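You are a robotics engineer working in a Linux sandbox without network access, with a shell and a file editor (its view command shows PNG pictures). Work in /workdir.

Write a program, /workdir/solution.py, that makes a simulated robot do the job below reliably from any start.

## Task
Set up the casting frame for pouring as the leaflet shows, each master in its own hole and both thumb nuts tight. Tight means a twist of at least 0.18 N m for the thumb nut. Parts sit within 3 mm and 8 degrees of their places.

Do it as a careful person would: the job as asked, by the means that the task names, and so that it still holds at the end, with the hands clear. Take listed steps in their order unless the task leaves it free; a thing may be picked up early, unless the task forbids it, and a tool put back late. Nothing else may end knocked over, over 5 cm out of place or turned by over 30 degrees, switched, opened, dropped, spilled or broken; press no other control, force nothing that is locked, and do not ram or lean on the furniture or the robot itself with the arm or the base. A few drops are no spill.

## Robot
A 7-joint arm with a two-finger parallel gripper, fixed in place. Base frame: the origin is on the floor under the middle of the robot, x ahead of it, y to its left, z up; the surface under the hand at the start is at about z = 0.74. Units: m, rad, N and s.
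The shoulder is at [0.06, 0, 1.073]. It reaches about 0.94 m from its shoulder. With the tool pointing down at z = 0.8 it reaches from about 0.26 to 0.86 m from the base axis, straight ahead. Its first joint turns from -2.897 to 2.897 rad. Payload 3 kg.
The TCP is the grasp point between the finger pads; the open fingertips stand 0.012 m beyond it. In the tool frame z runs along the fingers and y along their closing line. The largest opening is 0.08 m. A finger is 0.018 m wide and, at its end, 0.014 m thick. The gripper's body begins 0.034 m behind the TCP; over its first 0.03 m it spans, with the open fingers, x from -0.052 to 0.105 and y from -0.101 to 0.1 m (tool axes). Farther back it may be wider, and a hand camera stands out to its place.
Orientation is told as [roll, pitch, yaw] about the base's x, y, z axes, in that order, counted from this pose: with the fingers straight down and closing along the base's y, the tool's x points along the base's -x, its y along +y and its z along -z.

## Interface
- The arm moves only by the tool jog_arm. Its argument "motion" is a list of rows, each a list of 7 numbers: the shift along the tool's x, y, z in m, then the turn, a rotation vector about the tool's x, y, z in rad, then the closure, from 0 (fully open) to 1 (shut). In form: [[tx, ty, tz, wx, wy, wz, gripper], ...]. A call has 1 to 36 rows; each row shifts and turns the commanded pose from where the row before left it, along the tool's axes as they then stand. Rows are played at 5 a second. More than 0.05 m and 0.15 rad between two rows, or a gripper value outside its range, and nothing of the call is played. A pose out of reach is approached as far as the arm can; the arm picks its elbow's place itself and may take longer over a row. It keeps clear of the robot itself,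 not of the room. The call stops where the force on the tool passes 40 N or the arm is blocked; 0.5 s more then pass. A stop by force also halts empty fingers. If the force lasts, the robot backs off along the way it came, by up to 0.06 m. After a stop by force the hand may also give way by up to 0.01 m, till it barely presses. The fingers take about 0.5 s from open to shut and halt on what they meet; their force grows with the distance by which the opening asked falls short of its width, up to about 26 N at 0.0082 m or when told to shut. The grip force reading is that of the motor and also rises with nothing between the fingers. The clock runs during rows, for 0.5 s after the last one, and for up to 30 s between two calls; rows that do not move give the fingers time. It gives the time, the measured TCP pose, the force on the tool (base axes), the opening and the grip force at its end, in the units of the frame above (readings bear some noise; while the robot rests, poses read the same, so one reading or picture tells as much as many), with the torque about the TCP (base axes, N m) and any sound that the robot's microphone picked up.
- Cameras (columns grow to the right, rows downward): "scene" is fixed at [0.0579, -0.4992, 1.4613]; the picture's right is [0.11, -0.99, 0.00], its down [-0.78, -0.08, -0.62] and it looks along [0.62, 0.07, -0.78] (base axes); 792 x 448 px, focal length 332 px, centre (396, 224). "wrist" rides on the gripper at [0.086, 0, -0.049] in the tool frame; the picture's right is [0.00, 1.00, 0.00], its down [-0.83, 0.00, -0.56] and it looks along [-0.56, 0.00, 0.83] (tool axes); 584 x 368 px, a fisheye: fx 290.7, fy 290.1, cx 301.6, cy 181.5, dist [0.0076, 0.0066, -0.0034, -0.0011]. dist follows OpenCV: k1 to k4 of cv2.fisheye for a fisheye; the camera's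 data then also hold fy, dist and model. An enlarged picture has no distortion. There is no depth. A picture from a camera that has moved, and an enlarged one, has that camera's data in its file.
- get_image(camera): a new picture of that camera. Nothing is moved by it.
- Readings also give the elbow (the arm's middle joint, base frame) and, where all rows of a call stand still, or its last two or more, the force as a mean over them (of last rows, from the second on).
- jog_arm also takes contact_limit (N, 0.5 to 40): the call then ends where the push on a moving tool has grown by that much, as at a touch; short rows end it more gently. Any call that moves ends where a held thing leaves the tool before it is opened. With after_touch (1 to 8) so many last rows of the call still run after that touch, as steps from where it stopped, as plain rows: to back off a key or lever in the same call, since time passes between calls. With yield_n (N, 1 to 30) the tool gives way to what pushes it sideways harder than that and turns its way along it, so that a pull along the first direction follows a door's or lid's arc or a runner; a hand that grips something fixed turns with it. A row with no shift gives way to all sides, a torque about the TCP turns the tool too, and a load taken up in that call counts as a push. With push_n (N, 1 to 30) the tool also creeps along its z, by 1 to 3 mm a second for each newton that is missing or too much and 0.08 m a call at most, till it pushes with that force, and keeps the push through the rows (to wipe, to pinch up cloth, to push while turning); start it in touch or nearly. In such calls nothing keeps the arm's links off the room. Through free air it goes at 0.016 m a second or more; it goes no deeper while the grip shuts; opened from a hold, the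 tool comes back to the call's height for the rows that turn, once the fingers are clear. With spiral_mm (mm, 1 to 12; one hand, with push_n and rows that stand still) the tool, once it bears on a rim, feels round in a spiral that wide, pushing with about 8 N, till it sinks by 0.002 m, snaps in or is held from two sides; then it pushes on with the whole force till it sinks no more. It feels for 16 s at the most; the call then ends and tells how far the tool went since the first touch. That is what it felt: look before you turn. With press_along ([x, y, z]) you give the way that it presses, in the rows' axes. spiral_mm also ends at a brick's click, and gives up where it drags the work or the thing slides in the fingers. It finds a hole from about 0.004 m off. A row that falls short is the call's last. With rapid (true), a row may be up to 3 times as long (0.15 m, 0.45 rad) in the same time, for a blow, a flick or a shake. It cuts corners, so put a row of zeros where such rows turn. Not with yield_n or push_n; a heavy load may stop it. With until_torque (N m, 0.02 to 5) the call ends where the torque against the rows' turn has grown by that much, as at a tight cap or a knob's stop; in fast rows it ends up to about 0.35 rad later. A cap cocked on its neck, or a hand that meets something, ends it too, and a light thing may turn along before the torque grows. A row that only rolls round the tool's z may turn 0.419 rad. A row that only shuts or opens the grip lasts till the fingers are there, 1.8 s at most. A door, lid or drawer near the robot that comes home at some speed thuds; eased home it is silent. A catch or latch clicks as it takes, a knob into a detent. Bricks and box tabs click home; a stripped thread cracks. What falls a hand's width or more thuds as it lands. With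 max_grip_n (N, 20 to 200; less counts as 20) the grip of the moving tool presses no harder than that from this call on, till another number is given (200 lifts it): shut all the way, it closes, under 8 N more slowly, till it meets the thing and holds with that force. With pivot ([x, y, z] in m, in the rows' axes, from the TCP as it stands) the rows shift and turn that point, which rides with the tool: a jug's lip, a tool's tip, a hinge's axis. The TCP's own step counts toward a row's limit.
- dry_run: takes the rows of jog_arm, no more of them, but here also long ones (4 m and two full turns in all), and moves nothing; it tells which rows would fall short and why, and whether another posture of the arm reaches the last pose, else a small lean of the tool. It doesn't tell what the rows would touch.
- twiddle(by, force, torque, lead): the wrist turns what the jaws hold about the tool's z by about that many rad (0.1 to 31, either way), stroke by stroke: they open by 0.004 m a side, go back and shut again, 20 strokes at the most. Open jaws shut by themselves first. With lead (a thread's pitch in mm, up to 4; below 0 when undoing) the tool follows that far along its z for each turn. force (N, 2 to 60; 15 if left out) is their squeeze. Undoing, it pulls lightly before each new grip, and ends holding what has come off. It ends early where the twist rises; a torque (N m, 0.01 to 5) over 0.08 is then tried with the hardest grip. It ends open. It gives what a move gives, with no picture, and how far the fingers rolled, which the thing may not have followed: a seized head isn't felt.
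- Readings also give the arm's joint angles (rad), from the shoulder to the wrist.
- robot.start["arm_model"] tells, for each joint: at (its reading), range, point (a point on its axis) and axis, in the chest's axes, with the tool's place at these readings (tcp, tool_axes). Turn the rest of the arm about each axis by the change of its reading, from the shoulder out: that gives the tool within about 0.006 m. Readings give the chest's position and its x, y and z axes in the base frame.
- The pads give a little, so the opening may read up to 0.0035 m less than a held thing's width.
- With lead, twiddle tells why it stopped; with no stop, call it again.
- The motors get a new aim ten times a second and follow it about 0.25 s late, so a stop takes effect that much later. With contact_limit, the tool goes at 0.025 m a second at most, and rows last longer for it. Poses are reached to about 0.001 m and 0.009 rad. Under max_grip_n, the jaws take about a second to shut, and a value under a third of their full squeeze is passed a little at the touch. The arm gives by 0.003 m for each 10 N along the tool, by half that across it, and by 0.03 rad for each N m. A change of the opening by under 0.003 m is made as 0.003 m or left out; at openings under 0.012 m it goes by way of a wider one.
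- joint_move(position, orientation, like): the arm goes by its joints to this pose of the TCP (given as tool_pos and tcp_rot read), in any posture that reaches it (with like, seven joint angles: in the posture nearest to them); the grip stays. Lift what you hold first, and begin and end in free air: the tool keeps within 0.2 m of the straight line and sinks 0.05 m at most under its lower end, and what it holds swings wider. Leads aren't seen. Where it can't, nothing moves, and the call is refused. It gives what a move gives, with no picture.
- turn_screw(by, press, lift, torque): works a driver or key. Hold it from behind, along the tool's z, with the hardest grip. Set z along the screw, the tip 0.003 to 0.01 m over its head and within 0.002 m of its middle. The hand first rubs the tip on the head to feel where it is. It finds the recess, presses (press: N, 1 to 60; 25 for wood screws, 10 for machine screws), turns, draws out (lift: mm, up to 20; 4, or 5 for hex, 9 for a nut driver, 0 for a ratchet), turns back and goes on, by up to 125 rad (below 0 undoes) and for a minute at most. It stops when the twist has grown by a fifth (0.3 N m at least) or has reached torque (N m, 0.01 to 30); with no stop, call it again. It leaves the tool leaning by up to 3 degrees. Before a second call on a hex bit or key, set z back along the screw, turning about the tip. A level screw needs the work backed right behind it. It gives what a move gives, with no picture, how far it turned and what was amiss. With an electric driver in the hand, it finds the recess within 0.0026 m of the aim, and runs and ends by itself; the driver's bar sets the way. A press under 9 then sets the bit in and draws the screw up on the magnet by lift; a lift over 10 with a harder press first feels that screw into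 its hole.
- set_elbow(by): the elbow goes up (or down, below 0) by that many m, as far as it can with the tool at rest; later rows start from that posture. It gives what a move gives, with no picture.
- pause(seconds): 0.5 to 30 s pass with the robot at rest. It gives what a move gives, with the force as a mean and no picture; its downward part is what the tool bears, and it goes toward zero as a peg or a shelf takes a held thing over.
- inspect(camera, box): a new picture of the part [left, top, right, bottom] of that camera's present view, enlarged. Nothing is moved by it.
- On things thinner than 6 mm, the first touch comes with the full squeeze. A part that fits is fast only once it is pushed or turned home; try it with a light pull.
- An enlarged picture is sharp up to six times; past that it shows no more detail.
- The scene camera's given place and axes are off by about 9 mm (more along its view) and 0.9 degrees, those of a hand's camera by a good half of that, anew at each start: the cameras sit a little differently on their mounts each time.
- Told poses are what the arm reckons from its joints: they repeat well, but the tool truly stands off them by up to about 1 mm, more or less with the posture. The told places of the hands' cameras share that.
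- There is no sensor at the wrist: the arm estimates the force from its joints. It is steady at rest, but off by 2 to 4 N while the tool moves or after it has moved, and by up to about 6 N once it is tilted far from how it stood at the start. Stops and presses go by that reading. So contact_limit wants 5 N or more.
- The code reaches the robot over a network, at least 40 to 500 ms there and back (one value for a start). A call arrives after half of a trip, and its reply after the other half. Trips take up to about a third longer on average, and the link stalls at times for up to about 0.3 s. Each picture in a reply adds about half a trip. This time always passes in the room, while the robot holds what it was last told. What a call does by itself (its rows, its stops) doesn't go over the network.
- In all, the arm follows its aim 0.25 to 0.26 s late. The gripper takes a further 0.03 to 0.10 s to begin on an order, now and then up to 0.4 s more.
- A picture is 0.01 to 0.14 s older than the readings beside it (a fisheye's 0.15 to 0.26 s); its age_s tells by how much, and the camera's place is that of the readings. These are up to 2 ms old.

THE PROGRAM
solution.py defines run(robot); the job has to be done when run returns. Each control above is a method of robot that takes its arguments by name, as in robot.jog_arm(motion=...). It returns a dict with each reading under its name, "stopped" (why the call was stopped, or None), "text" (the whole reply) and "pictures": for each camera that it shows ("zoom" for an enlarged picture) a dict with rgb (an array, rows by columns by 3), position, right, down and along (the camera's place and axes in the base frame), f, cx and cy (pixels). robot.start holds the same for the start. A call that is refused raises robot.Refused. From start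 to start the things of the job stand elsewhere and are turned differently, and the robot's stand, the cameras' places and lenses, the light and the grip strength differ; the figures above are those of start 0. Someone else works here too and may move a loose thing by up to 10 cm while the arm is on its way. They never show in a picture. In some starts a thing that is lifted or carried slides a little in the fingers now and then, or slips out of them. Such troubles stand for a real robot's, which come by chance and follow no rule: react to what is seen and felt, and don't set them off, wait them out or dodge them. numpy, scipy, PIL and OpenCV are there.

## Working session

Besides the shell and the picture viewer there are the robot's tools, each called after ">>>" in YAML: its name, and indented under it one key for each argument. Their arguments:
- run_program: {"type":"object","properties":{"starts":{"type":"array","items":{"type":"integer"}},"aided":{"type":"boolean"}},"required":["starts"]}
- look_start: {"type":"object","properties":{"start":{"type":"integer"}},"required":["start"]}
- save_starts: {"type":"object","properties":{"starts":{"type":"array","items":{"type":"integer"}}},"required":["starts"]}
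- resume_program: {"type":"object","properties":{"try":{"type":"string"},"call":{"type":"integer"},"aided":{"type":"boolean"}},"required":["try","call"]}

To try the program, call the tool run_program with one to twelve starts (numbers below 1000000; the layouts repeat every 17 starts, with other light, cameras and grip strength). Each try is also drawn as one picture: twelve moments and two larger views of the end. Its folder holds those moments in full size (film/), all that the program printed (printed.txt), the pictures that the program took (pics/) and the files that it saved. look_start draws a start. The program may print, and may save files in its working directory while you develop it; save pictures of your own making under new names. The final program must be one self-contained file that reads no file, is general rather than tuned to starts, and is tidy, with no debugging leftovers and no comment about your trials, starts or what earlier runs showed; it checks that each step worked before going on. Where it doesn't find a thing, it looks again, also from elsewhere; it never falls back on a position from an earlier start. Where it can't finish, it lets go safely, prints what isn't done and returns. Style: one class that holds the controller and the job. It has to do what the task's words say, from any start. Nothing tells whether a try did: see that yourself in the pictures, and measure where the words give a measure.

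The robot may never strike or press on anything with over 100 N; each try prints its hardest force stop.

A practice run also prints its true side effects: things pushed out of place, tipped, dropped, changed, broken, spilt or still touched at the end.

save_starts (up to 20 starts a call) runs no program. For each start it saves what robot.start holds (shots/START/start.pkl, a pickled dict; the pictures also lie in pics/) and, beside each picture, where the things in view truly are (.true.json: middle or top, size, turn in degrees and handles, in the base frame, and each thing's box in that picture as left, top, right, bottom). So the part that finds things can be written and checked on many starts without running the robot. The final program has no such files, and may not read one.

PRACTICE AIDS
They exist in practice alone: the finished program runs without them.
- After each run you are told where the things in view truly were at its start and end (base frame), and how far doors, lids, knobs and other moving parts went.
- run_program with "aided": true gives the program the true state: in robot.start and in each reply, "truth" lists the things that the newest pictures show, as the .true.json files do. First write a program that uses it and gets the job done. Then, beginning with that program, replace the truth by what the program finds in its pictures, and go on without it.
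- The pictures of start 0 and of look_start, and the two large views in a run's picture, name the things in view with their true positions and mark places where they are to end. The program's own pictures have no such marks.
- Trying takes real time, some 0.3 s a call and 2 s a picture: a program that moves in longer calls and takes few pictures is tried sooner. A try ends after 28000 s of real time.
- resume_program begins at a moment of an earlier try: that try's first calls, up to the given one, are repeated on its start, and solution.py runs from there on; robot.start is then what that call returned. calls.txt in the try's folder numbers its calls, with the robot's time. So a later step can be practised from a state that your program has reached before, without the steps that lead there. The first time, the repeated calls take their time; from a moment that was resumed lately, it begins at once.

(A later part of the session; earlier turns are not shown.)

View /workdir/runs/032_start1030/film.png

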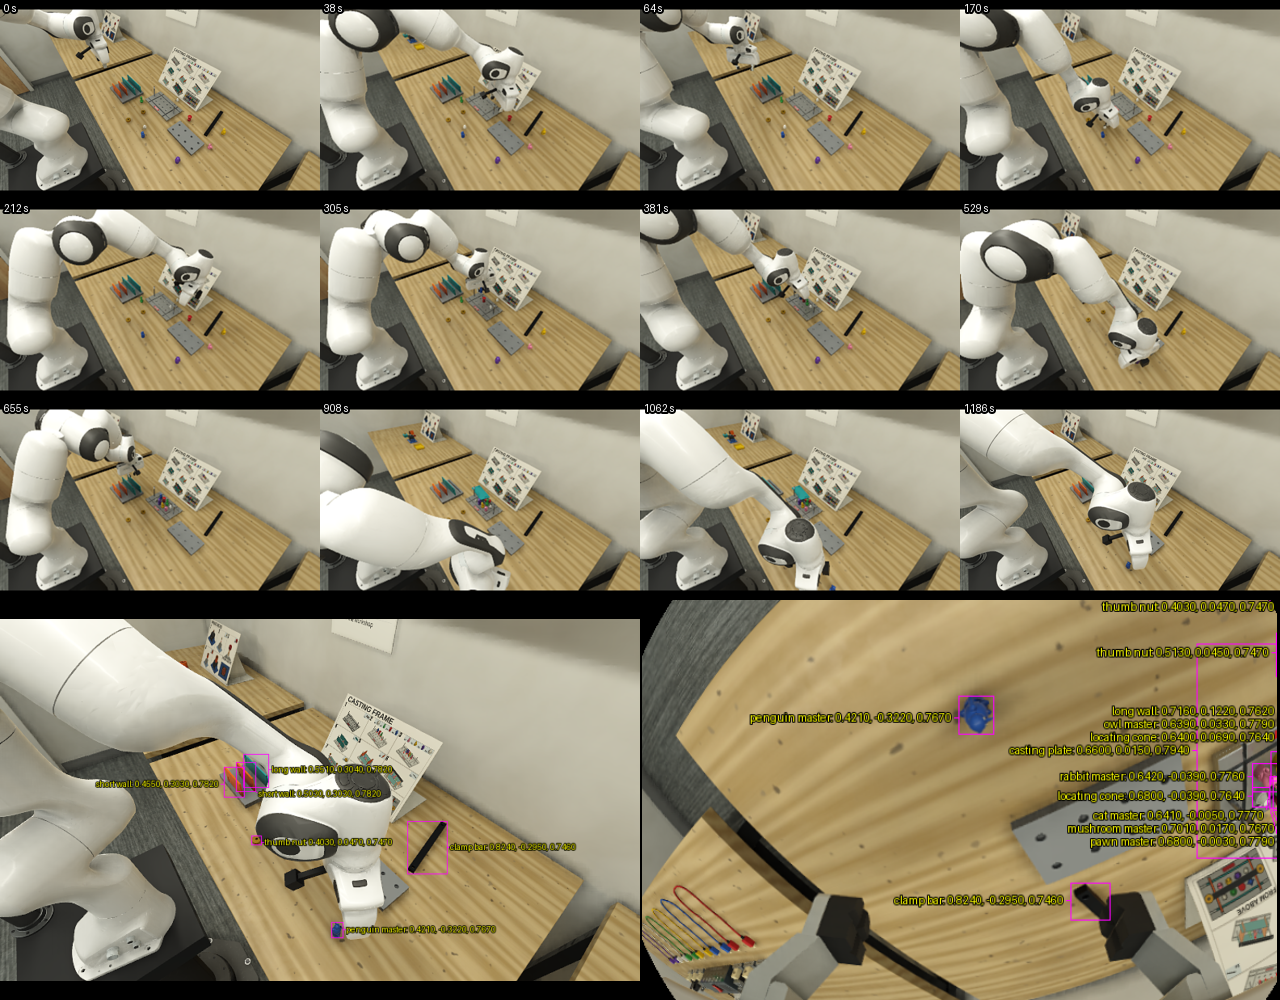

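```bash
cd /workdir && wc -l src/*.py && cat src/g_job.py
```

```text
    99 src/a_head.py
   203 src/b_shapes.py
   147 src/c_arm.py
   393 src/d_see.py
   275 src/e_survey.py
   337 src/f_plan.py
   487 src/g_job.py
  1941 total

    # ---- Moving

    def move(self, path, **options):
        """A jog that must not be stopped."""
        stopped = self.jog(path, **options)
        self.check_hold()
        if stopped:
            raise Setback(f"the arm was stopped: {stopped}")

    def check_hold(self):
        if self.held is not None:
            part, part.pose = self.held, self.tool() @ self.in_hand
            if self.reading["width"] < 2.5 * MM or "left the tool" in (self.reading["stopped"] or ""):
                self.held = part.pose = None
                raise Setback(f"the {part.name} slipped out of the fingers")

    def cruising_height(self, *tools):
        """The TCP's height at which the hand and its load, turned like these poses or as now, pass over studs and parts."""
        points = HAND if self.held is None else np.vstack([HAND, carry(self.in_hand, self.held.kind.corners)])
        hanging = max(-(points @ tool[2, :3]).min() for tool in (self.tool(), *tools))
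        tops = [carry(part.pose, part.kind.corners)[:, 2].max() for part in self.parts if part.pose is not None and part is not self.held]
        return max([self.table + STUD_TOP, *tops]) + 25 * MM + max(hanging, 30 * MM)

    def travel(self, goal):
        """Goes up, round the base and down to a pose in free air."""
        start, end = to_course(self.tool()), to_course(goal)
        courses = [start, start.copy(), end.copy(), end]
        height = self.cruising_height(*map(from_course, np.linspace(start, end, 9)))
        for course in courses[1:3]:
            course[2] = max(course[2], height)
        if abs(end[0] - start[0]) > 0.12 or abs(end[5] - start[5]) > 0.3:
            courses[2:2] = [np.minimum(course, [9, 0.72 - 0.2 * np.sin(max(course[4], 0)), 9, 9, 9, 9]) for course in courses[1:3]]
        path = []
        for a, b in zip(courses, courses[1:]):
            length = abs(b[0] - a[0]) * max(a[1], b[1]) + norm((b - a)[1:3])
            count = int(np.ceil(max(length, (abs(b[5] - a[5] + b[0] - a[0]) + norm((b - a)[3:5])) / 3.2) / 0.04))
            path += [from_course(a + (b - a) * (index + 1) / count) for index in range(count)]
        self.move(path, rest=2)
        for remedy in "jog", "joints", "jog":
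            miss = inverse(goal) @ self.tool()
            twisted = self.held is None and abs(self.reading["joint angles"][2]) > 1.3
            if norm(miss[:3, 3]) < 4 * MM and norm(turn_of(miss)) < 0.03 and not twisted:
                break
            if remedy == "jog":
                self.move([goal], step=0.02, rest=2)
            else:
                self.change_posture(goal)

    def change_posture(self, goal):
        """Goes by the joints to high over a pose, in the usual posture, if the arm can."""
        high = shifted(goal, max(0, self.cruising_height(goal) + 0.05 - goal[2, 3]) * UP)
        self.jog([shifted(self.tool(), max(0, high[2, 3] - self.tool()[2, 3]) * UP)])
        with suppress(self.robot.Refused):
            self.reading = self.robot.joint_move(
                position=high[:3, 3].tolist(), like=self.postures([high])[0][0].tolist(),
                orientation=Rotation.from_matrix((high @ FINGERS_DOWN)[:3, :3]).as_euler("xyz").tolist())

    def lower(self, goal, limit=8):
        """Comes straight down to a pose, mending its line on the way. Tells whether it touched something."""
        for height, step in (25 * MM, 10 * MM), (7 * MM, 4 * MM), (2 * MM, 2 * MM), (0, 1 * MM):
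            above = self.tool()[2, 3] - goal[2, 3]
            if above > height + MM or height == 0:
                path = [shifted(goal, max(height, above - 3 * MM) * UP), shifted(goal, height * UP)]
                stopped = self.jog(path, step=step, contact_limit=limit)
                self.check_hold()
                if stopped:
                    return True
        return False

    def rise(self, by):
        self.move([shifted(self.tool(), by * UP)], step=0.012)

    def withdraw(self):
        self.rise(max(0, self.cruising_height() - self.tool()[2, 3]))

    # ---- Handling

    def open_around(self, tool, width):
        """Opens the fingers beyond a width, as far as there is room at this pose."""
        openings = np.minimum(width + np.array([22, 16, 12, 30, 40, 50, 60, 8]) * MM, 0.08)
        costs = self.hindrance(np.array([tool] * len(openings)), openings, self.relief(tool[:3, 3]))
        self.set_opening(openings[costs.argmin() if np.isfinite(costs).any() else -1])

    def pick(self, part, grasp):
        """Checks from just above that the part is still there, grips it and lifts it."""
        shape, tool = part.kind, part.pose @ grasp.tool
        self.open_around(tool, grasp.width)
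        top = carry(part.pose, shape.corners)[:, 2].max()
        self.travel(shifted(tool, (top + 45 * MM - tool[2, 3]) * UP))
        point = carry(part.pose, shape.middle)
        view = self.snap(point, shape.radius + 15 * MM)
        placed, score = self.fit(shape, [view], [self.cover(view, point, part)], part.pose, (0.7, 0.7, 0.1, 0.1, 0.1, 0.5), coarse=(3,))
        if score < 0.3:
            self.lose(part, "has been moved")
        if self.lower(placed @ grasp.tool) and (self.tool() - placed @ grasp.tool)[2, 3] > 2 * MM:
            raise Setback(f"the hand met something on its way to the {part.name}")
        part.tried.append(grasp)
        self.set_opening(0, max_grip_n=GRIP)
        self.jog([], rest=2)
        if abs(self.reading["width"] + MM - grasp.width) > 4 * MM:
            self.set_opening(max(self.reading["width"], grasp.width) + RELEASE)
            self.lose(part, "is not between the fingers as it should be")
        self.held, self.contact, self.tight = part, grasp.contact, False
        self.in_hand = self.gripped = self.settled(shape, inverse(self.tool()) @ placed)
        stopped = self.jog([shifted(self.tool(), 16 * MM * UP)], step=4 * MM, contact_limit=25)
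        self.check_hold()
        if stopped:
            self.release()
            raise Setback(f"the {part.name} does not come free")

    def settled(self, shape, in_hand):
        """A part's pose in the hand once the pads have centred it and squared its flat faces."""
        if not shape.small:
            across = in_hand[:3, np.abs(in_hand[1, :3]).argmax()]
            in_hand = about(carry(in_hand, self.contact), np.cross(across, [0, np.sign(across[1]), 0])) @ in_hand
        return shifted(in_hand, [0, -carry(in_hand, self.contact)[1], 0])

    def is_pinched(self, shape, in_hand):
        """Whether a part at this pose in the hand would be as wide between the pads as they are open."""
        x, y, z = carry(in_hand, shape.skin).T
        between = y[(np.abs(x) < 10 * MM) & (np.abs(z - 3 * MM) < 10 * MM)]
        return len(between) > 0 and abs(np.ptp(between) - MM - self.reading["width"]) < 4 * MM

    def measure_held(self):
        """Measures how the part sits in the fingers: much as it was gripped, unless it has plainly slid."""
        part, shape = self.held, self.held.kind
        point = carry(self.tool() @ self.in_hand, shape.middle)
        view = self.snap(point, shape.radius + 12 * MM) if shape.small else self.snap()
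        cover, gripped = self.cover(view, point, part), view.tool @ self.gripped
        if shape.small and self.share_in_view(view, cover, part) < 0.5 * self.share_in_view(view, self.hand_cover(view), part):
            return
        frame = view.tool @ pose(carry(self.gripped, self.contact))
        placed, score = self.fit(shape, [view], [cover], gripped, SMALL_IN_HAND if shape.small else FLAT_IN_HAND, frame, coarse=())
        if shape.small and score < 0.85:
            fits = [self.fit(shape, [view], [cover], shifted(gripped, -drop * MM * UP), spreads, frame, coarse) for drop, spreads, coarse in SLIDES]
            slid, better = max(fits, key=lambda fit: fit[1] * self.is_pinched(shape, inverse(view.tool) @ fit[0]))
            if better > score + 0.1 and self.is_pinched(shape, inverse(view.tool) @ slid):
                placed, score, self.gripped = slid, better - 0.08, inverse(view.tool) @ slid
        if shape.small and score < 0.35:
            raise Setback(f"the {part.name} does not sit in the fingers as it should")
        self.in_hand, part.pose = inverse(view.tool) @ placed, placed

    def release(self):
        """Opens a little, so that the part comes to rest between the fingers, and only then wider."""
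        self.held.pose, self.held = self.tool() @ self.in_hand, None
        width = self.reading["width"]
        self.set_opening(width + RELEASE)
        self.jog([], rest=2)
        self.open_around(self.tool(), width)
        self.withdraw()

    def holding_pose(self, goal):
        """The tool's pose for the held part at a goal."""
        shape = self.held.kind
        return (goal if shape.turns else self.nearest_twin(shape, goal, self.tool() @ self.in_hand)) @ inverse(self.in_hand)

    def has_room(self, tool):
        """Whether the hand, as wide open as its load lets it be, fits at this pose."""
        relief = self.relief(tool[:3, 3], margins=(1, 1))
        return np.isfinite(self.effort(shifted(tool, 2 * MM * UP)[None], np.array([self.reading["width"] + 4 * MM]), relief)[0])

    def set_down(self, goal, checked=True):
        """Puts the held part on the table."""
        self.travel(shifted(goal @ inverse(self.in_hand), 30 * MM * UP))
        if checked:
            self.measure_held()
        tool = goal @ inverse(self.in_hand)
        if checked and not self.has_room(tool):
            raise Setback(f"the hand has no room with the {self.held.name} as it is held")
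        if not self.lower(shifted(tool, 3 * MM * UP)):
            self.jog([shifted(tool, -4 * MM * UP)], step=0.7 * MM, contact_limit=5)
        if self.held.kind.small and 0.1 < tilt_of(goal) < 0.7:
            self.stand_up()
        self.release()

    def stand_up(self):
        """Presses the held part, which leans, on the table and draws it upright: it swivels between the pads."""
        tool, corners = self.tool(), self.held.kind.corners
        angle = np.arctan2(tool[2, 0], tool[2, 2]) - np.arctan2(self.in_hand[0, 2], self.in_hand[2, 2])
        leaning = tool @ self.in_hand
        self.in_hand = about(carry(self.in_hand, self.contact), (0, angle, 0)) @ self.in_hand
        standing = tool @ self.in_hand
        draw = (leaning - standing)[:3, 3]
        draw[2] = carry(leaning, corners)[:, 2].min() - carry(standing, corners)[:, 2].min()
        pressed = shifted(tool, -PRESS * UP)
        self.move([pressed, shifted(pressed, draw), shifted(tool, draw)], step=MM, rest=1)

    def insert(self, goal):
        """Lines the held part up with the plate by sight and lowers it home, trying a little aside where it is stopped."""
        part, place = self.held, inverse(self.plate) @ goal
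        entry, slack, push, stride = INSERTIONS.get(part.name, INSERTIONS["master"])
        self.travel(shifted(goal @ inverse(self.in_hand), (max(entry, 40 * MM) + 25 * MM) * UP))
        self.measure_held()
        if not self.track_plate([self.snap(self.plate[:3, 3], 0.2)]):
            raise Setback("the plate is not where it was")
        if not self.has_room(self.holding_pose(self.plate @ place)):
            raise Setback(f"the hand has no room with the {part.name} as it is held")
        for aside in ASIDE:
            if self.lower(shifted(self.holding_pose(self.plate @ place), (entry + 5 * MM) * UP)):
                self.rise(8 * MM)
            self.measure_held()
            self.track_plate([self.snap(self.plate[:3, 3], 0.2)])
            tool = self.holding_pose(self.plate @ place)
            tool = shifted(tool, aside @ [stride * np.cross(UP, tool[:3, 1]), tool[:3, 1] * [1, 1, 0]])
            if not self.lower(shifted(tool, (entry + MM) * UP), push):
                self.jog([shifted(tool, -8 * MM * UP)], step=1.2 * MM, contact_limit=push)
                self.check_hold()
            if part.pose[2, 3] - (self.plate @ place)[2, 3] < slack:
                return
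            self.rise(max(8 * MM, (self.plate @ place)[2, 3] + entry + 9 * MM - part.pose[2, 3]))
        raise Setback(f"the {part.name} does not go home")

    def sight_nut(self, nut):
        """Measures a nut on its stud. Gives the pose in which the upright hand, rolled as now, grips it."""
        view = self.snap(carry(nut.pose, nut.kind.middle), 30 * MM)
        placed, score = self.fit(nut.kind, [view], [self.hand_cover(view)], pose(nut.pose[:3, 3]), (1.5, 1.5, 2, 1, 1, 1), coarse=(4, 2))
        if score < 0.5:
            nut.done = False
            raise Setback("a thumb nut is not seen on its stud")
        nut.pose = placed
        return upright(placed[:3, 3] + 16 * MM * UP, yaw_of(view.tool @ FINGERS_DOWN)) @ FINGERS_DOWN

    def straddle(self, nut):
        """Brings the open fingers down round a nut on its stud."""
        self.withdraw()
        self.set_opening(NUT_OPENING)
        self.travel(upright(nut.pose[:3, 3] + 45 * MM * UP, polar(nut.pose[:3, 3])[0]) @ FINGERS_DOWN)
        if self.lower(self.sight_nut(nut)):
            raise Setback("the hand met something on its way to a thumb nut")

    def run_down(self, nut):
        """Runs a nut to just over its seat: any further, and it would tip the bar while the other end is free."""
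        self.straddle(nut)
        for _ in range(8):
            self.move([self.sight_nut(nut)], step=2 * MM, rest=1)
            gap = nut.pose[2, 3] - (self.plate @ nut.place)[2, 3]
            if gap < 1.6 * MM:
                return
            turn = min(12, (gap - 1.1 * MM) / LEAD * 2 * np.pi)
            self.reading = self.robot.twiddle(by=float(turn), force=15, torque=TIGHT, lead=LEAD / MM)
            jammed = self.reading["stopped"]
            self.set_opening(NUT_OPENING)
            if jammed and gap < 2.5 * MM:
                return
        raise Setback("a thumb nut does not run down its stud")

    def twist_nut(self):
        """Turns the nut between the fingers with the hardest grip, which slips once the nut is tight, and tries it.

        Tells whether the nut then stood the torque at once.
        """
        def rolled(*angles):
            return [centred @ upright((0, 0, 0), angle) for angle in angles]

        centred = self.tool()
        self.move(rolled(-1.3), rest=1)
        self.set_opening(0, max_grip_n=200)
        self.move(rolled(1.2), rest=1)
        self.set_opening(NUT_OPENING)
        self.move(rolled(-0.6, -0.45), rest=1)
        self.set_opening(0)
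        stopped = self.jog(rolled(0.25), step=5 * MM, until_torque=TIGHT) or ""
        self.set_opening(NUT_OPENING)
        return "torque" in stopped

    def tighten_nuts(self):
        """Runs both nuts down and twists them by turns: often enough to close their gaps, and till both stand the torque."""
        nuts = [part for part in self.parts if part.kind.family == "nut"]
        for nut in nuts:
            self.run_down(nut)
        for count in range(1, 9):
            firm = []
            for nut in nuts:
                self.straddle(nut)
                firm.append(self.twist_nut())
            if all(firm) and count >= 3:
                self.tight = True
                return self.withdraw()
        raise Unfinished("the thumb nuts do not stand the torque")

    def rake(self, tool, pull, opening):
        """Sets the fingers down at a pose and draws what stands before them along the table."""
        self.set_opening(opening)
        self.travel(shifted(tool, 60 * MM * UP))
        if self.lower(tool):
            raise Setback("the hand met something on its way down")
        self.jog([shifted(tool, pull)], step=4 * MM, contact_limit=25)
        self.move([shifted(self.tool(), -5 * MM * pull / norm(pull))], step=2 * MM)
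        self.withdraw()

    def drag(self, tool, route):
        """Presses the fingertips on what lies under this pose and slides it along the table."""
        self.set_opening(RAKE / 2)
        self.travel(shifted(tool, 60 * MM * UP))
        if not self.lower(tool):
            self.jog([shifted(tool, -15 * MM * UP)], step=MM, contact_limit=6)
        self.jog([shifted(self.tool(), shift) for shift in route], step=5 * MM, push_n=10, press_along=(-tool[2, :3]).tolist())
        self.withdraw()

    # ---- The job

    def is_home(self, part):
        """Whether a part sits at its place; for a nut it is enough to be on its stud."""
        miss = inverse(self.nearest_twin(part.kind, self.plate @ part.place, part.pose)) @ part.pose
        x, y, z = carry(miss, part.kind.middle) - part.kind.middle
        aside, above, turned = {"nut": (6, 12, 15), "master": (2.6, 2, 6)}.get(part.kind.family, (2.6, 2, 4))
        if part.name == "long wall" and abs(x) > SLOT_PLAY:
            return False
        return np.hypot(x, y) < aside * MM and -4 * MM < z < above * MM and norm(turn_of(miss)) < np.radians(turned)

    def empty_hand(self):
        """Lifts the hand clear, and sets what it holds down on the table, even if the fingers get there first."""
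        self.jog([shifted(self.tool(), max(0, self.cruising_height() - self.tool()[2, 3]) * UP)], step=0.012)
        self.check_hold()
        for short in (2 * MM, 8 * MM, 20 * MM) if self.held is not None else ():
            grasp = SimpleNamespace(tool=inverse(self.in_hand) @ pose(-short * UP), contact=self.contact, width=self.reading["width"] + 2 * MM)
            pairing = self.plan_parking(self.held, [grasp], np.zeros(1))
            if pairing:
                self.set_down(pairing[1], checked=False)
                break
        if self.held is not None:
            raise Unfinished(f"there is no room to set the {self.held.name} down")
        self.set_opening(0.08)

    def draw_plate_near(self):
        """Tows the plate a little by its near stud, if the far stud is beyond the upright hand's reach."""
        near, far = sorted(carry(self.plate, block((-106, 106), (0,), (84,))), key=lambda stud: polar(stud)[1])
        way = (near - far) / norm(near - far)
        if polar(far)[1] < UPRIGHT_REACH + 8 * MM:
            return
        rim = carry(self.plate, block(np.sign(way @ self.plate[:3, 0]) * np.array([134]), np.arange(-70, 71, 2), (8,)))
        wanted = (polar(far)[1] - UPRIGHT_REACH) / max(-way @ heading(polar(far)[0]), 0.3)
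        run = self.free_run(rim, way, near, None, min(wanted, 40 * MM - self.plate_drawn))
        tool = upright(near - 22 * MM * way, np.arctan2(way[1], way[0])) @ FINGERS_DOWN
        tools = np.array([tool, tool @ upright((0, 0, 0), np.pi)])
        costs = self.effort(tools, np.zeros(2), self.relief(near))
        if run > 5 * MM and np.isfinite(costs).any():
            self.plate_drawn += run
            self.rake(tools[costs.argmin()], (run + 9 * MM) * way, 0)
            self.move_plate(shifted(self.plate, run * way))
            if not self.track_plate(self.close_ups(carry(self.plate, PLATE_TOP * UP), 0.14, None)):
                raise Setback("the plate is not where it was drawn to")

    def make_way(self, part, costs):
        """Parks a part for a new grasp, or parks a neighbour that is in the way, or draws the part into the open."""
        def distance(other):
            return norm(carry(part.pose, part.kind.skin) - carry(other.pose, other.kind.middle)).min()

        if self.park(part, costs):
            return
        flat = part.kind.family == "wall" and abs(part.pose[2, 1]) > 0.7
        drawing = self.plan_dragging(part) if flat else self.plan_raking(part)
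        neighbours = [other for other in self.parts if not other.done and other.pose is not None and other is not part
                      and distance(other) < 0.07 and (part.kind.small and other.kind.small or not drawing)]
        if self.clear_away(sorted(neighbours, key=distance)):
            return
        if not drawing:
            raise Setback(f"there is no way to grasp the {part.name}")
        (self.drag if flat else self.rake)(*drawing)
        part.pose, self.unsure = shifted(part.pose, drawing[1][-1] if flat else drawing[1]), True

    def park(self, part, costs):
        """Takes a part to a roomy spot. Tells whether there was a way to."""
        pairing = self.plan_parking(part, self.grasps(part), costs)
        if pairing:
            self.pick(part, pairing[0])
            self.set_down(pairing[1])
        return bool(pairing)

    def clear_away(self, parts):
        """Parks the first of these parts that can be parked. Tells whether there was one."""
        for part in parts:
            self.locate(part)
            if self.park(part, self.grasp_costs(part)):
                return True
        return False

    def burdens(self, part):
        """The loose parts that rest on a part."""
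        points = carry(part.pose, part.kind.skin)
        loose = [(other, carry(other.pose, other.kind.skin)) for other in self.parts if not other.done and other.pose is not None]
        return [other for other, theirs in loose
                if theirs[:, 2].min() > points[:, 2].min() + 5 * MM and cKDTree(points).query(theirs)[0].min() < 3 * MM]

    def doubt_long_walls(self, short_wall):
        """Has the long walls measured again if the first short wall stopped halfway, as it does where their slots are out of line."""
        stuck = short_wall.pose[2, 3] > (self.plate @ short_wall.place)[2, 3] + 10 * MM
        if stuck and not any(part.done for part in self.parts if part.name == "short wall"):
            for part in self.parts:
                part.done &= part.name != "long wall"

    def advance(self, part):
        """Measures a part, and either finds it at its place or takes it one move further."""
        part.moves += 1
        if part.moves > MOST_MOVES:
            raise Unfinished(f"the {part.name} could not be put in its place")
        if part.pose is None:
            raise Setback(f"the {part.name} was not found")
        if part.step < 3:
            self.draw_plate_near()
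        self.locate(part)
        part.done = self.is_home(part)
        if part.done or self.clear_away(self.burdens(part)):
            return
        if part.kind.family == "nut" and tilt_of(part.pose) > 3.03:
            self.choose_hinge(part)
        costs = self.grasp_costs(part)
        pairing = self.plan_placing(part, costs)
        if pairing is None:
            return self.make_way(part, costs)
        self.pick(part, pairing[0])
        self.insert(pairing[1])
        self.release()
        if part.name == "short wall":
            self.doubt_long_walls(part)

    def review(self):
        """Looks the frame over and takes back as not done what is plainly in view but not at its place.

        From the short walls on, each step's parts lock in all earlier ones, and vouch for them by being at their places.
        """
        views = self.frame_views()
        if not self.track_plate(views):
            raise Setback("the plate is not where it was")
        done = [part for part in self.parts if part.done]
        latest = max((part.step for part in done), default=0)
        for part in [part for part in done if part.step == latest or latest < 3]:
            covers = [self.cover(view, carry(part.pose, part.kind.middle), part) for view in views]
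            if sum(self.share_in_view(view, hidden, part) > 0.6 for view, hidden in zip(views, covers)) > 1:
                start = self.nearest_twin(part.kind, self.plate @ part.place, part.pose)
                start = shifted(start, (part.kind.family == "nut") * (part.pose - start)[2, 3] * UP)
                placed, score = self.fit(part.kind, views, covers, start, (1.5, 1.5, 1.5, 1, 1, 2), coarse=(3,))
                part.pose = placed if score > 0.4 else part.pose
                part.done = score > 0.4 and self.is_home(part)

    def proceed(self):
        """Does what the job needs next. Tells whether the job is finished."""
        if self.unsure:
            self.empty_hand()
            self.survey()
            self.unsure, self.reviewed = False, -1 if any(part.done for part in self.parts) else 1
        part = next((part for part in self.parts if not part.done), None)
        progress = len(STEPS) + self.tight if part is None else part.step
        if progress > self.reviewed:
            self.review()
            self.reviewed = max(progress, 1)
        elif part is not None:
            self.advance(part)
        elif not self.tight:
            self.tighten_nuts()
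        else:
            return True
        return False

    def stand_clear(self):
        """Lets go of what is still held, on the table if there is room, and lifts the open hand."""
        try:
            self.empty_hand()
        except (Unfinished, *self.troubles):
            if self.held is not None:
                self.jog([shifted(self.tool(), (self.table - self.tool()[2, 3]) * UP)], step=4 * MM, contact_limit=6)
                self.held = None
                self.set_opening(self.reading["width"] + RELEASE)
        self.jog([shifted(self.tool(), max(0, self.table + 0.22 - self.tool()[2, 3]) * UP)], step=0.012, rest=2)

    def work(self):
        try:
            for _ in range(MOST_SETBACKS):
                try:
                    while not self.proceed():
                        pass
                    print("The casting frame is set up.")
                    break
                except self.troubles as trouble:
                    print(f"Trying again: {trouble}.")
                    self.unsure = True
            else:
                raise Unfinished("there were too many setbacks")
        except Unfinished as reason:
            left = [f"placing the {part.name}" for part in self.parts if not part.done] + ["tightening the nuts"] * (not self.tight)
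            print(f"Stopped, since {reason}. Not done: {', '.join(left) or 'the last check'}.")
        self.stand_clear()


def run(robot):
    FrameSetter(robot).work()
```

```bash
cd /workdir && cut -c1-200 runs/032_start1030/log.txt | grep -v " lower False\| fit v\|fit_plate\|empty_hand\|is_home True" | tail -120
```

```text
 438.4 #258  fit_anew v86 [638.8 67.9 749.4 y31.0 t1.0] 0.79
 438.4 #258  ===== rabbit move 0 5 real 575
 451.8 #264  fit_anew v89 [661.6 -383.8 739.8 y-173.4 t0.1] 0.95
 451.8 #264  plan_placing at [-0.  -1.5 33. ] pitch 24 w 15.8 goal [639.0 -40.5 749.4 y-90.1 t0.0]
 470.6 #274  pick width 14.9 force [2.0, 0.0, -0.1] [11.5 -0.  31. ] [-18.3  18.3 -88.6]
 475.6 #276  measure_held [11.9  0.4 30.9] [-18.9  18.4 -90. ]
 481.5 #282  measure_held [11.8  0.3 30.9] [-18.9  18.3 -90. ]
 487.2 #286       ! jog_arm stopped in row 11: the force on the tool changed by as much  force: [-3.1, -1.6, -1.3] wrist_torque: [0.15, -0.36, 0.1] width: 0.0149
 487.2 #286  insert [-0.4 0.0 0.2 y-0.1 t0.1]
 492.6 #290  ===== rabbit move 1 5 real 619
 502.3 #296  fit_anew v97 [638.8 -40.1 749.8 y-90.0 t0.7] 0.85
 502.3 #296  ===== owl move 0 6 real 629
 513.2 #302  fit_anew v100 [470.0 -332.4 739.5 y153.9 t0.0] 0.93
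 513.2 #302  plan_placing at [ 0.   1.3 43. ] pitch 0 w 26.6 goal [638.9 32.4 749.4 y-89.9 t0.0]
 531.4 #312  pick width 25.6 force [-0.9, -0.4, -1.6] [ 1.1  0.5 43.1] [   0.3    0.3 -104.9]
 536.5 #314  measure_held [ 1.5  0.9 42.9] [   0.8    0.1 -105.3]
 542.9 #320  measure_held [ 2.8  0.9 43.3] [  -1.     1.3 -106.3]
 547.5 #324       ! jog_arm stopped in row 7: the force on the tool changed by as much a force: [1.1, 0.1, -0.2] wrist_torque: [-0.12, 0.22, -0.16] width: 0.0254
 548.2 #325  rise 10.4
 550.7 #328  measure_held [ 3.4  0.9 43.2] [  -1.7    1.9 -106.3]
 555.9 #332       ! jog_arm stopped in row 10: the force on the tool changed by as much  force: [0.3, 2.2, 1.7] wrist_torque: [-0.22, 0.05, -0.04] width: 0.0254
 555.9 #332  insert [0.2 0.1 1.1 y0.2 t0.3]
 561.1 #336  ===== owl move 1 6 real 684
 570.2 #342  fit_anew v110 [638.9 31.8 749.5 y-87.8 t0.3] 0.87
 570.2 #342  ===== cat move 0 7 real 694
 582.8 #348  fit_anew v113 [797.1 -374.6 739.5 y-154.6 t0.0] 0.73
 582.8 #348  plan_placing at [ 1.3 -4.2 54.1] pitch 12 w 12.4 goal [638.8 -3.8 749.4 y-90.0 t0.0]
 598.6 #358  pick width 13.2 force [0.2, -1.8, -0.7] [ 8.5 -2.9 55.1] [ -15.8    4.3 -149.6]
 603.6 #360  measure_held [ 8.6  2.3 54.7] [ -14.7   10.5 -149.8]
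 610.0 #366  measure_held [ 8.5  2.4 54.6] [ -14.3   10.7 -150.3]
 615.5 #370       ! jog_arm stopped in row 12: the force on the tool changed by as much  force: [-3.2, -3.1, 1.1] wrist_torque: [0.04, -0.27, -0.1] width: 0.013
 615.5 #370  insert [0.1 0.3 0.2 y0.1 t0.3]
 621.0 #374  ===== cat move 1 7 real 738
 629.3 #380  fit_anew v121 [638.5 -4.0 749.8 y-89.3 t0.3] 0.87
 629.3 #380  ===== review
 638.6 #386  review []
 638.6 #386  ===== long wall move 0 8 real 760
 648.6 #392  fit_anew v127 [597.4 303.1 745.8 y90.5 t0.2] 0.88
 648.6 #392  plan_placing at [ 9.  0. 68.] pitch 0 w 6.0 goal [704.4 13.6 748.2 y89.9 t0.0]
 664.7 #402  pick width 5.5 force [1.0, 0.6, -0.3] [ 9.6  0.  67.9] [ 0.  -0.2  0. ]
 667.3 #403       ! jog_arm stopped in row 10: the held thing left the tool; the command force: [1.1, -0.2, -0.1] wrist_torque: [-0.01, 0.07, 0.01] width: 0.0
 667.3 #403  SETBACK in travel the long wall slipped out of the fingers
 700.3 #431  spot_parts v131 missing [] tilted ['long wall[680.2 129.7 757.9 y74.9 t86.0]']
 700.3 #431  ===== review
 718.0 #437  review []
 718.0 #437  ===== penguin move 2 2 real 839
 727.0 #443  fit_anew v147 [679.1 67.6 749.4 y-90.7 t0.3] 0.00
 727.0 #443  SETBACK in advance the penguin is not where it was
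 759.8 #471  spot_parts v150 missing [] tilted ['penguin[781.6 -18.3 753.9 y-100.7 t96.7]', 'long wall[680.4 130.0 758.7 y74.8 t86.7]']
 759.8 #471  ===== review
 778.9 #477  review []
 778.9 #477  ===== penguin move 3 2 real 898
 788.4 #483  fit_anew v166 [782.1 -18.1 754.3 y-100.0 t97.2] 0.87
 788.4 #483  plan_parking penguin at [-6.1  7.2  7.1] pitch 97 w 19.8 goal [443.9 -313.6 754.1 y-55.0 t97.2]
 805.9 #493  pick width 18.7 force [0.4, -0.9, 0.9] [-8.   0.1  8.5] [104.3 -47.9 -92.3]
 811.9 #495  measure_held [-7.8  0.7  9. ] [103.7 -46.2 -92. ]
 818.4 #499       ! jog_arm stopped in row 9: the force on the tool changed by as much a force: [1.5, -0.9, 0.0] wrist_torque: [-0.01, 0.23, 0.18] width: 0.0187
 824.7 #503  set_down 
 824.7 #503  ===== penguin move 4 2 real 927
 833.4 #509  fit_anew v171 [444.2 -314.0 753.6 y-56.5 t96.2] 0.92
 833.4 #509  plan_parking penguin at [-4.6  3.5 23.5] pitch 69 w 23.3 goal [468.1 -461.9 740.5 y-134.4 t12.0]
 853.1 #519  pick width 22.3 force [-1.2, -0.6, 1.7] [-19.6  -0.5  14.2] [  80.4  -31.4 -116.4]
 858.7 #521  measure_held [-19.5  -0.3  14.2] [  80.2  -31.5 -116.6]
 864.7 #525       ! jog_arm stopped in row 6: the force on the tool changed by as much a force: [2.3, 1.4, 0.5] wrist_torque: [-0.32, 0.18, 0.25] width: 0.0223
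 873.7 #530  set_down 
 873.7 #530  ===== penguin move 5 2 real 964
 883.2 #536  fit_anew v176 [444.0 -451.6 753.7 y126.1 t97.5] 0.86
 883.2 #536  plan_parking penguin at [-6.5 -7.4 29. ] pitch 41 w 23.5 goal [420.0 -322.0 739.4 y-15.0 t0.0]
 899.9 #546  pick width 22.9 force [-2.6, -1.8, -1.0] [11.1 -0.  28.9] [-17.4  38.4 -46.7]
 908.4 #549  measure_held [11.5  0.3 28.8] [-17.3  38.6 -48.3]
 915.6 #554       ! jog_arm stopped in row 7: the force on the tool changed by as much a force: [-1.5, -0.9, 0.5] wrist_torque: [-0.25, -0.25, -0.07] width: 0.0229
 921.4 #558  set_down 
 921.4 #558  ===== penguin move 6 2 real 998
 931.5 #564  fit_anew v181 [419.4 -322.3 739.6 y-14.7 t0.0] 0.89
 931.5 #564  plan_parking penguin at [-0.2  0.8 30.1] pitch 0 w 30.4 goal [456.0 -458.0 739.4 y60.0 t0.0]
 946.3 #574  pick width 29.4 force [-0.3, -1.9, -0.2] [-0.9  0.2 29.8] [-0.  -0.  89.7]
 950.7 #576  measure_held [-0.3  0.3 29.6] [ 0.1 -0.  89.3]
 958.2 #581       ! jog_arm stopped in row 8: the force on the tool changed by as much a force: [1.8, -2.6, -0.2] wrist_torque: [0.18, 0.13, -0.16] width: 0.0294
 963.9 #585  set_down 
 963.9 #585  ===== penguin move 7 2 real 1026
 973.1 #591  fit_anew v186 [456.4 -458.6 739.7 y59.9 t0.0] 0.88
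 973.1 #591  plan_parking penguin at [-0.2  0.8 30.1] pitch 0 w 30.4 goal [420.0 -322.0 739.4 y60.0 t0.0]
 990.1 #601  pick width 29.4 force [-0.2, -1.2, -1.4] [-1.1  0.1 30.1] [-0.3 -0.  90.2]
 993.5 #603  measure_held [-0.9  0.1 29.8] [-0.5  0.2 90.1]
1000.9 #608       ! jog_arm stopped in row 7: the force on the tool changed by as much a force: [1.3, 0.4, 1.2] wrist_torque: [-0.01, 0.2, -0.27] width: 0.0294
1006.8 #612  set_down 
1006.8 #612  ===== penguin move 8 2 real 1056
1015.0 #616       ! joint_move  force: [1.1, 0.2, 0.5] wrist_torque: [-0.07, 0.17, 0.03] width: 0.0514 joint angles: [-0.81, -0.038, 0.042, 2.445, -0.122, 0.792, -0.948]
1015.0 #616  change_posture 
1023.3 #622  fit_anew v191 [420.3 -322.3 739.8 y60.0 t0.0] 0.92
1023.3 #622  plan_parking penguin at [-0.2  0.8 30.1] pitch 0 w 30.4 goal [440.0 -462.0 739.4 y60.0 t0.0]
1039.8 #632  pick width 29.4 force [0.8, 0.5, -1.1] [-0.2  0.2 30.7] [ 0.1  0.1 89.9]
1043.1 #634  measure_held [ 0.2  0.2 30.5] [ 0.1  0.2 89.7]
1050.3 #639       ! jog_arm stopped in row 7: the force on the tool changed by as much a force: [-0.5, -1.3, -0.2] wrist_torque: [0.03, 0.07, 0.02] width: 0.0294
1055.9 #643  set_down 
1055.9 #643  ===== penguin move 9 2 real 1090
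1065.0 #649  fit_anew v196 [440.3 -462.2 739.6 y60.3 t0.0] 0.94
1065.0 #649  plan_parking penguin at [ 1.9  0.9 27.2] pitch 0 w 26.3 goal [420.0 -322.0 739.4 y135.0 t0.0]
1079.9 #659  pick width 25.2 force [-0.8, -1.0, -0.7] [-2.6  0.3 27.6] [ -0.3   0.2 164.8]
1084.2 #661  measure_held [-2.5  0.7 27.3] [ -0.1  -0.8 164.4]
1091.8 #666       ! jog_arm stopped in row 8: the force on the tool changed by as much a force: [1.0, -0.3, -0.6] wrist_torque: [-0.09, 0.2, -0.14] width: 0.0252
1097.8 #670  set_down 
1097.8 #670  ===== penguin move 10 2 real 1125
1107.4 #676  fit_anew v201 [420.7 -322.4 739.8 y135.5 t0.1] 0.96
1107.4 #676  plan_parking penguin at [ 1.9  0.9 27.2] pitch 0 w 26.3 goal [400.0 -462.0 739.4 y135.0 t0.0]
1123.8 #686  pick width 25.2 force [1.8, 0.4, -2.7] [-1.7  0.3 28.2] [  0.3  -0.  164.8]
1127.2 #688  measure_held [-1.6  0.3 27.9] [  0.3   1.2 164.9]
1134.7 #693       ! jog_arm stopped in row 8: the force on the tool changed by as much a force: [0.2, -0.4, 1.3] wrist_torque: [-0.08, 0.11, 0.06] width: 0.0252
1140.8 #697  set_down 
1140.8 #697  ===== penguin move 11 2 real 1155
1150.1 #703  fit_anew v206 [400.0 -462.9 739.8 y134.8 t0.0] 0.96
1150.1 #703  plan_parking penguin at [-2.2  0.9 27.3] pitch 0 w 25.9 goal [420.0 -322.0 739.4 y165.0 t0.0]
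1166.2 #713  pick width 24.8 force [-0.1, -1.0, -1.7] [ 2.1  0.1 27.6] [   0.1   -0.7 -165.1]
1169.5 #715  measure_held [ 2.6  0.6 27.5] [   0.4    0.1 -164.6]
1176.5 #720       ! jog_arm stopped in row 6: the force on the tool changed by as much a force: [-1.1, -1.8, 0.1] wrist_torque: [0.16, 0.06, 0.08] width: 0.0248
1182.6 #724  set_down 
1182.6 #724  ===== penguin move 12 2 real 1186
1182.6 #724  ===== stand_clear
1186.3 #727  stand_clear 
1186.3 #727  END real 1188
```

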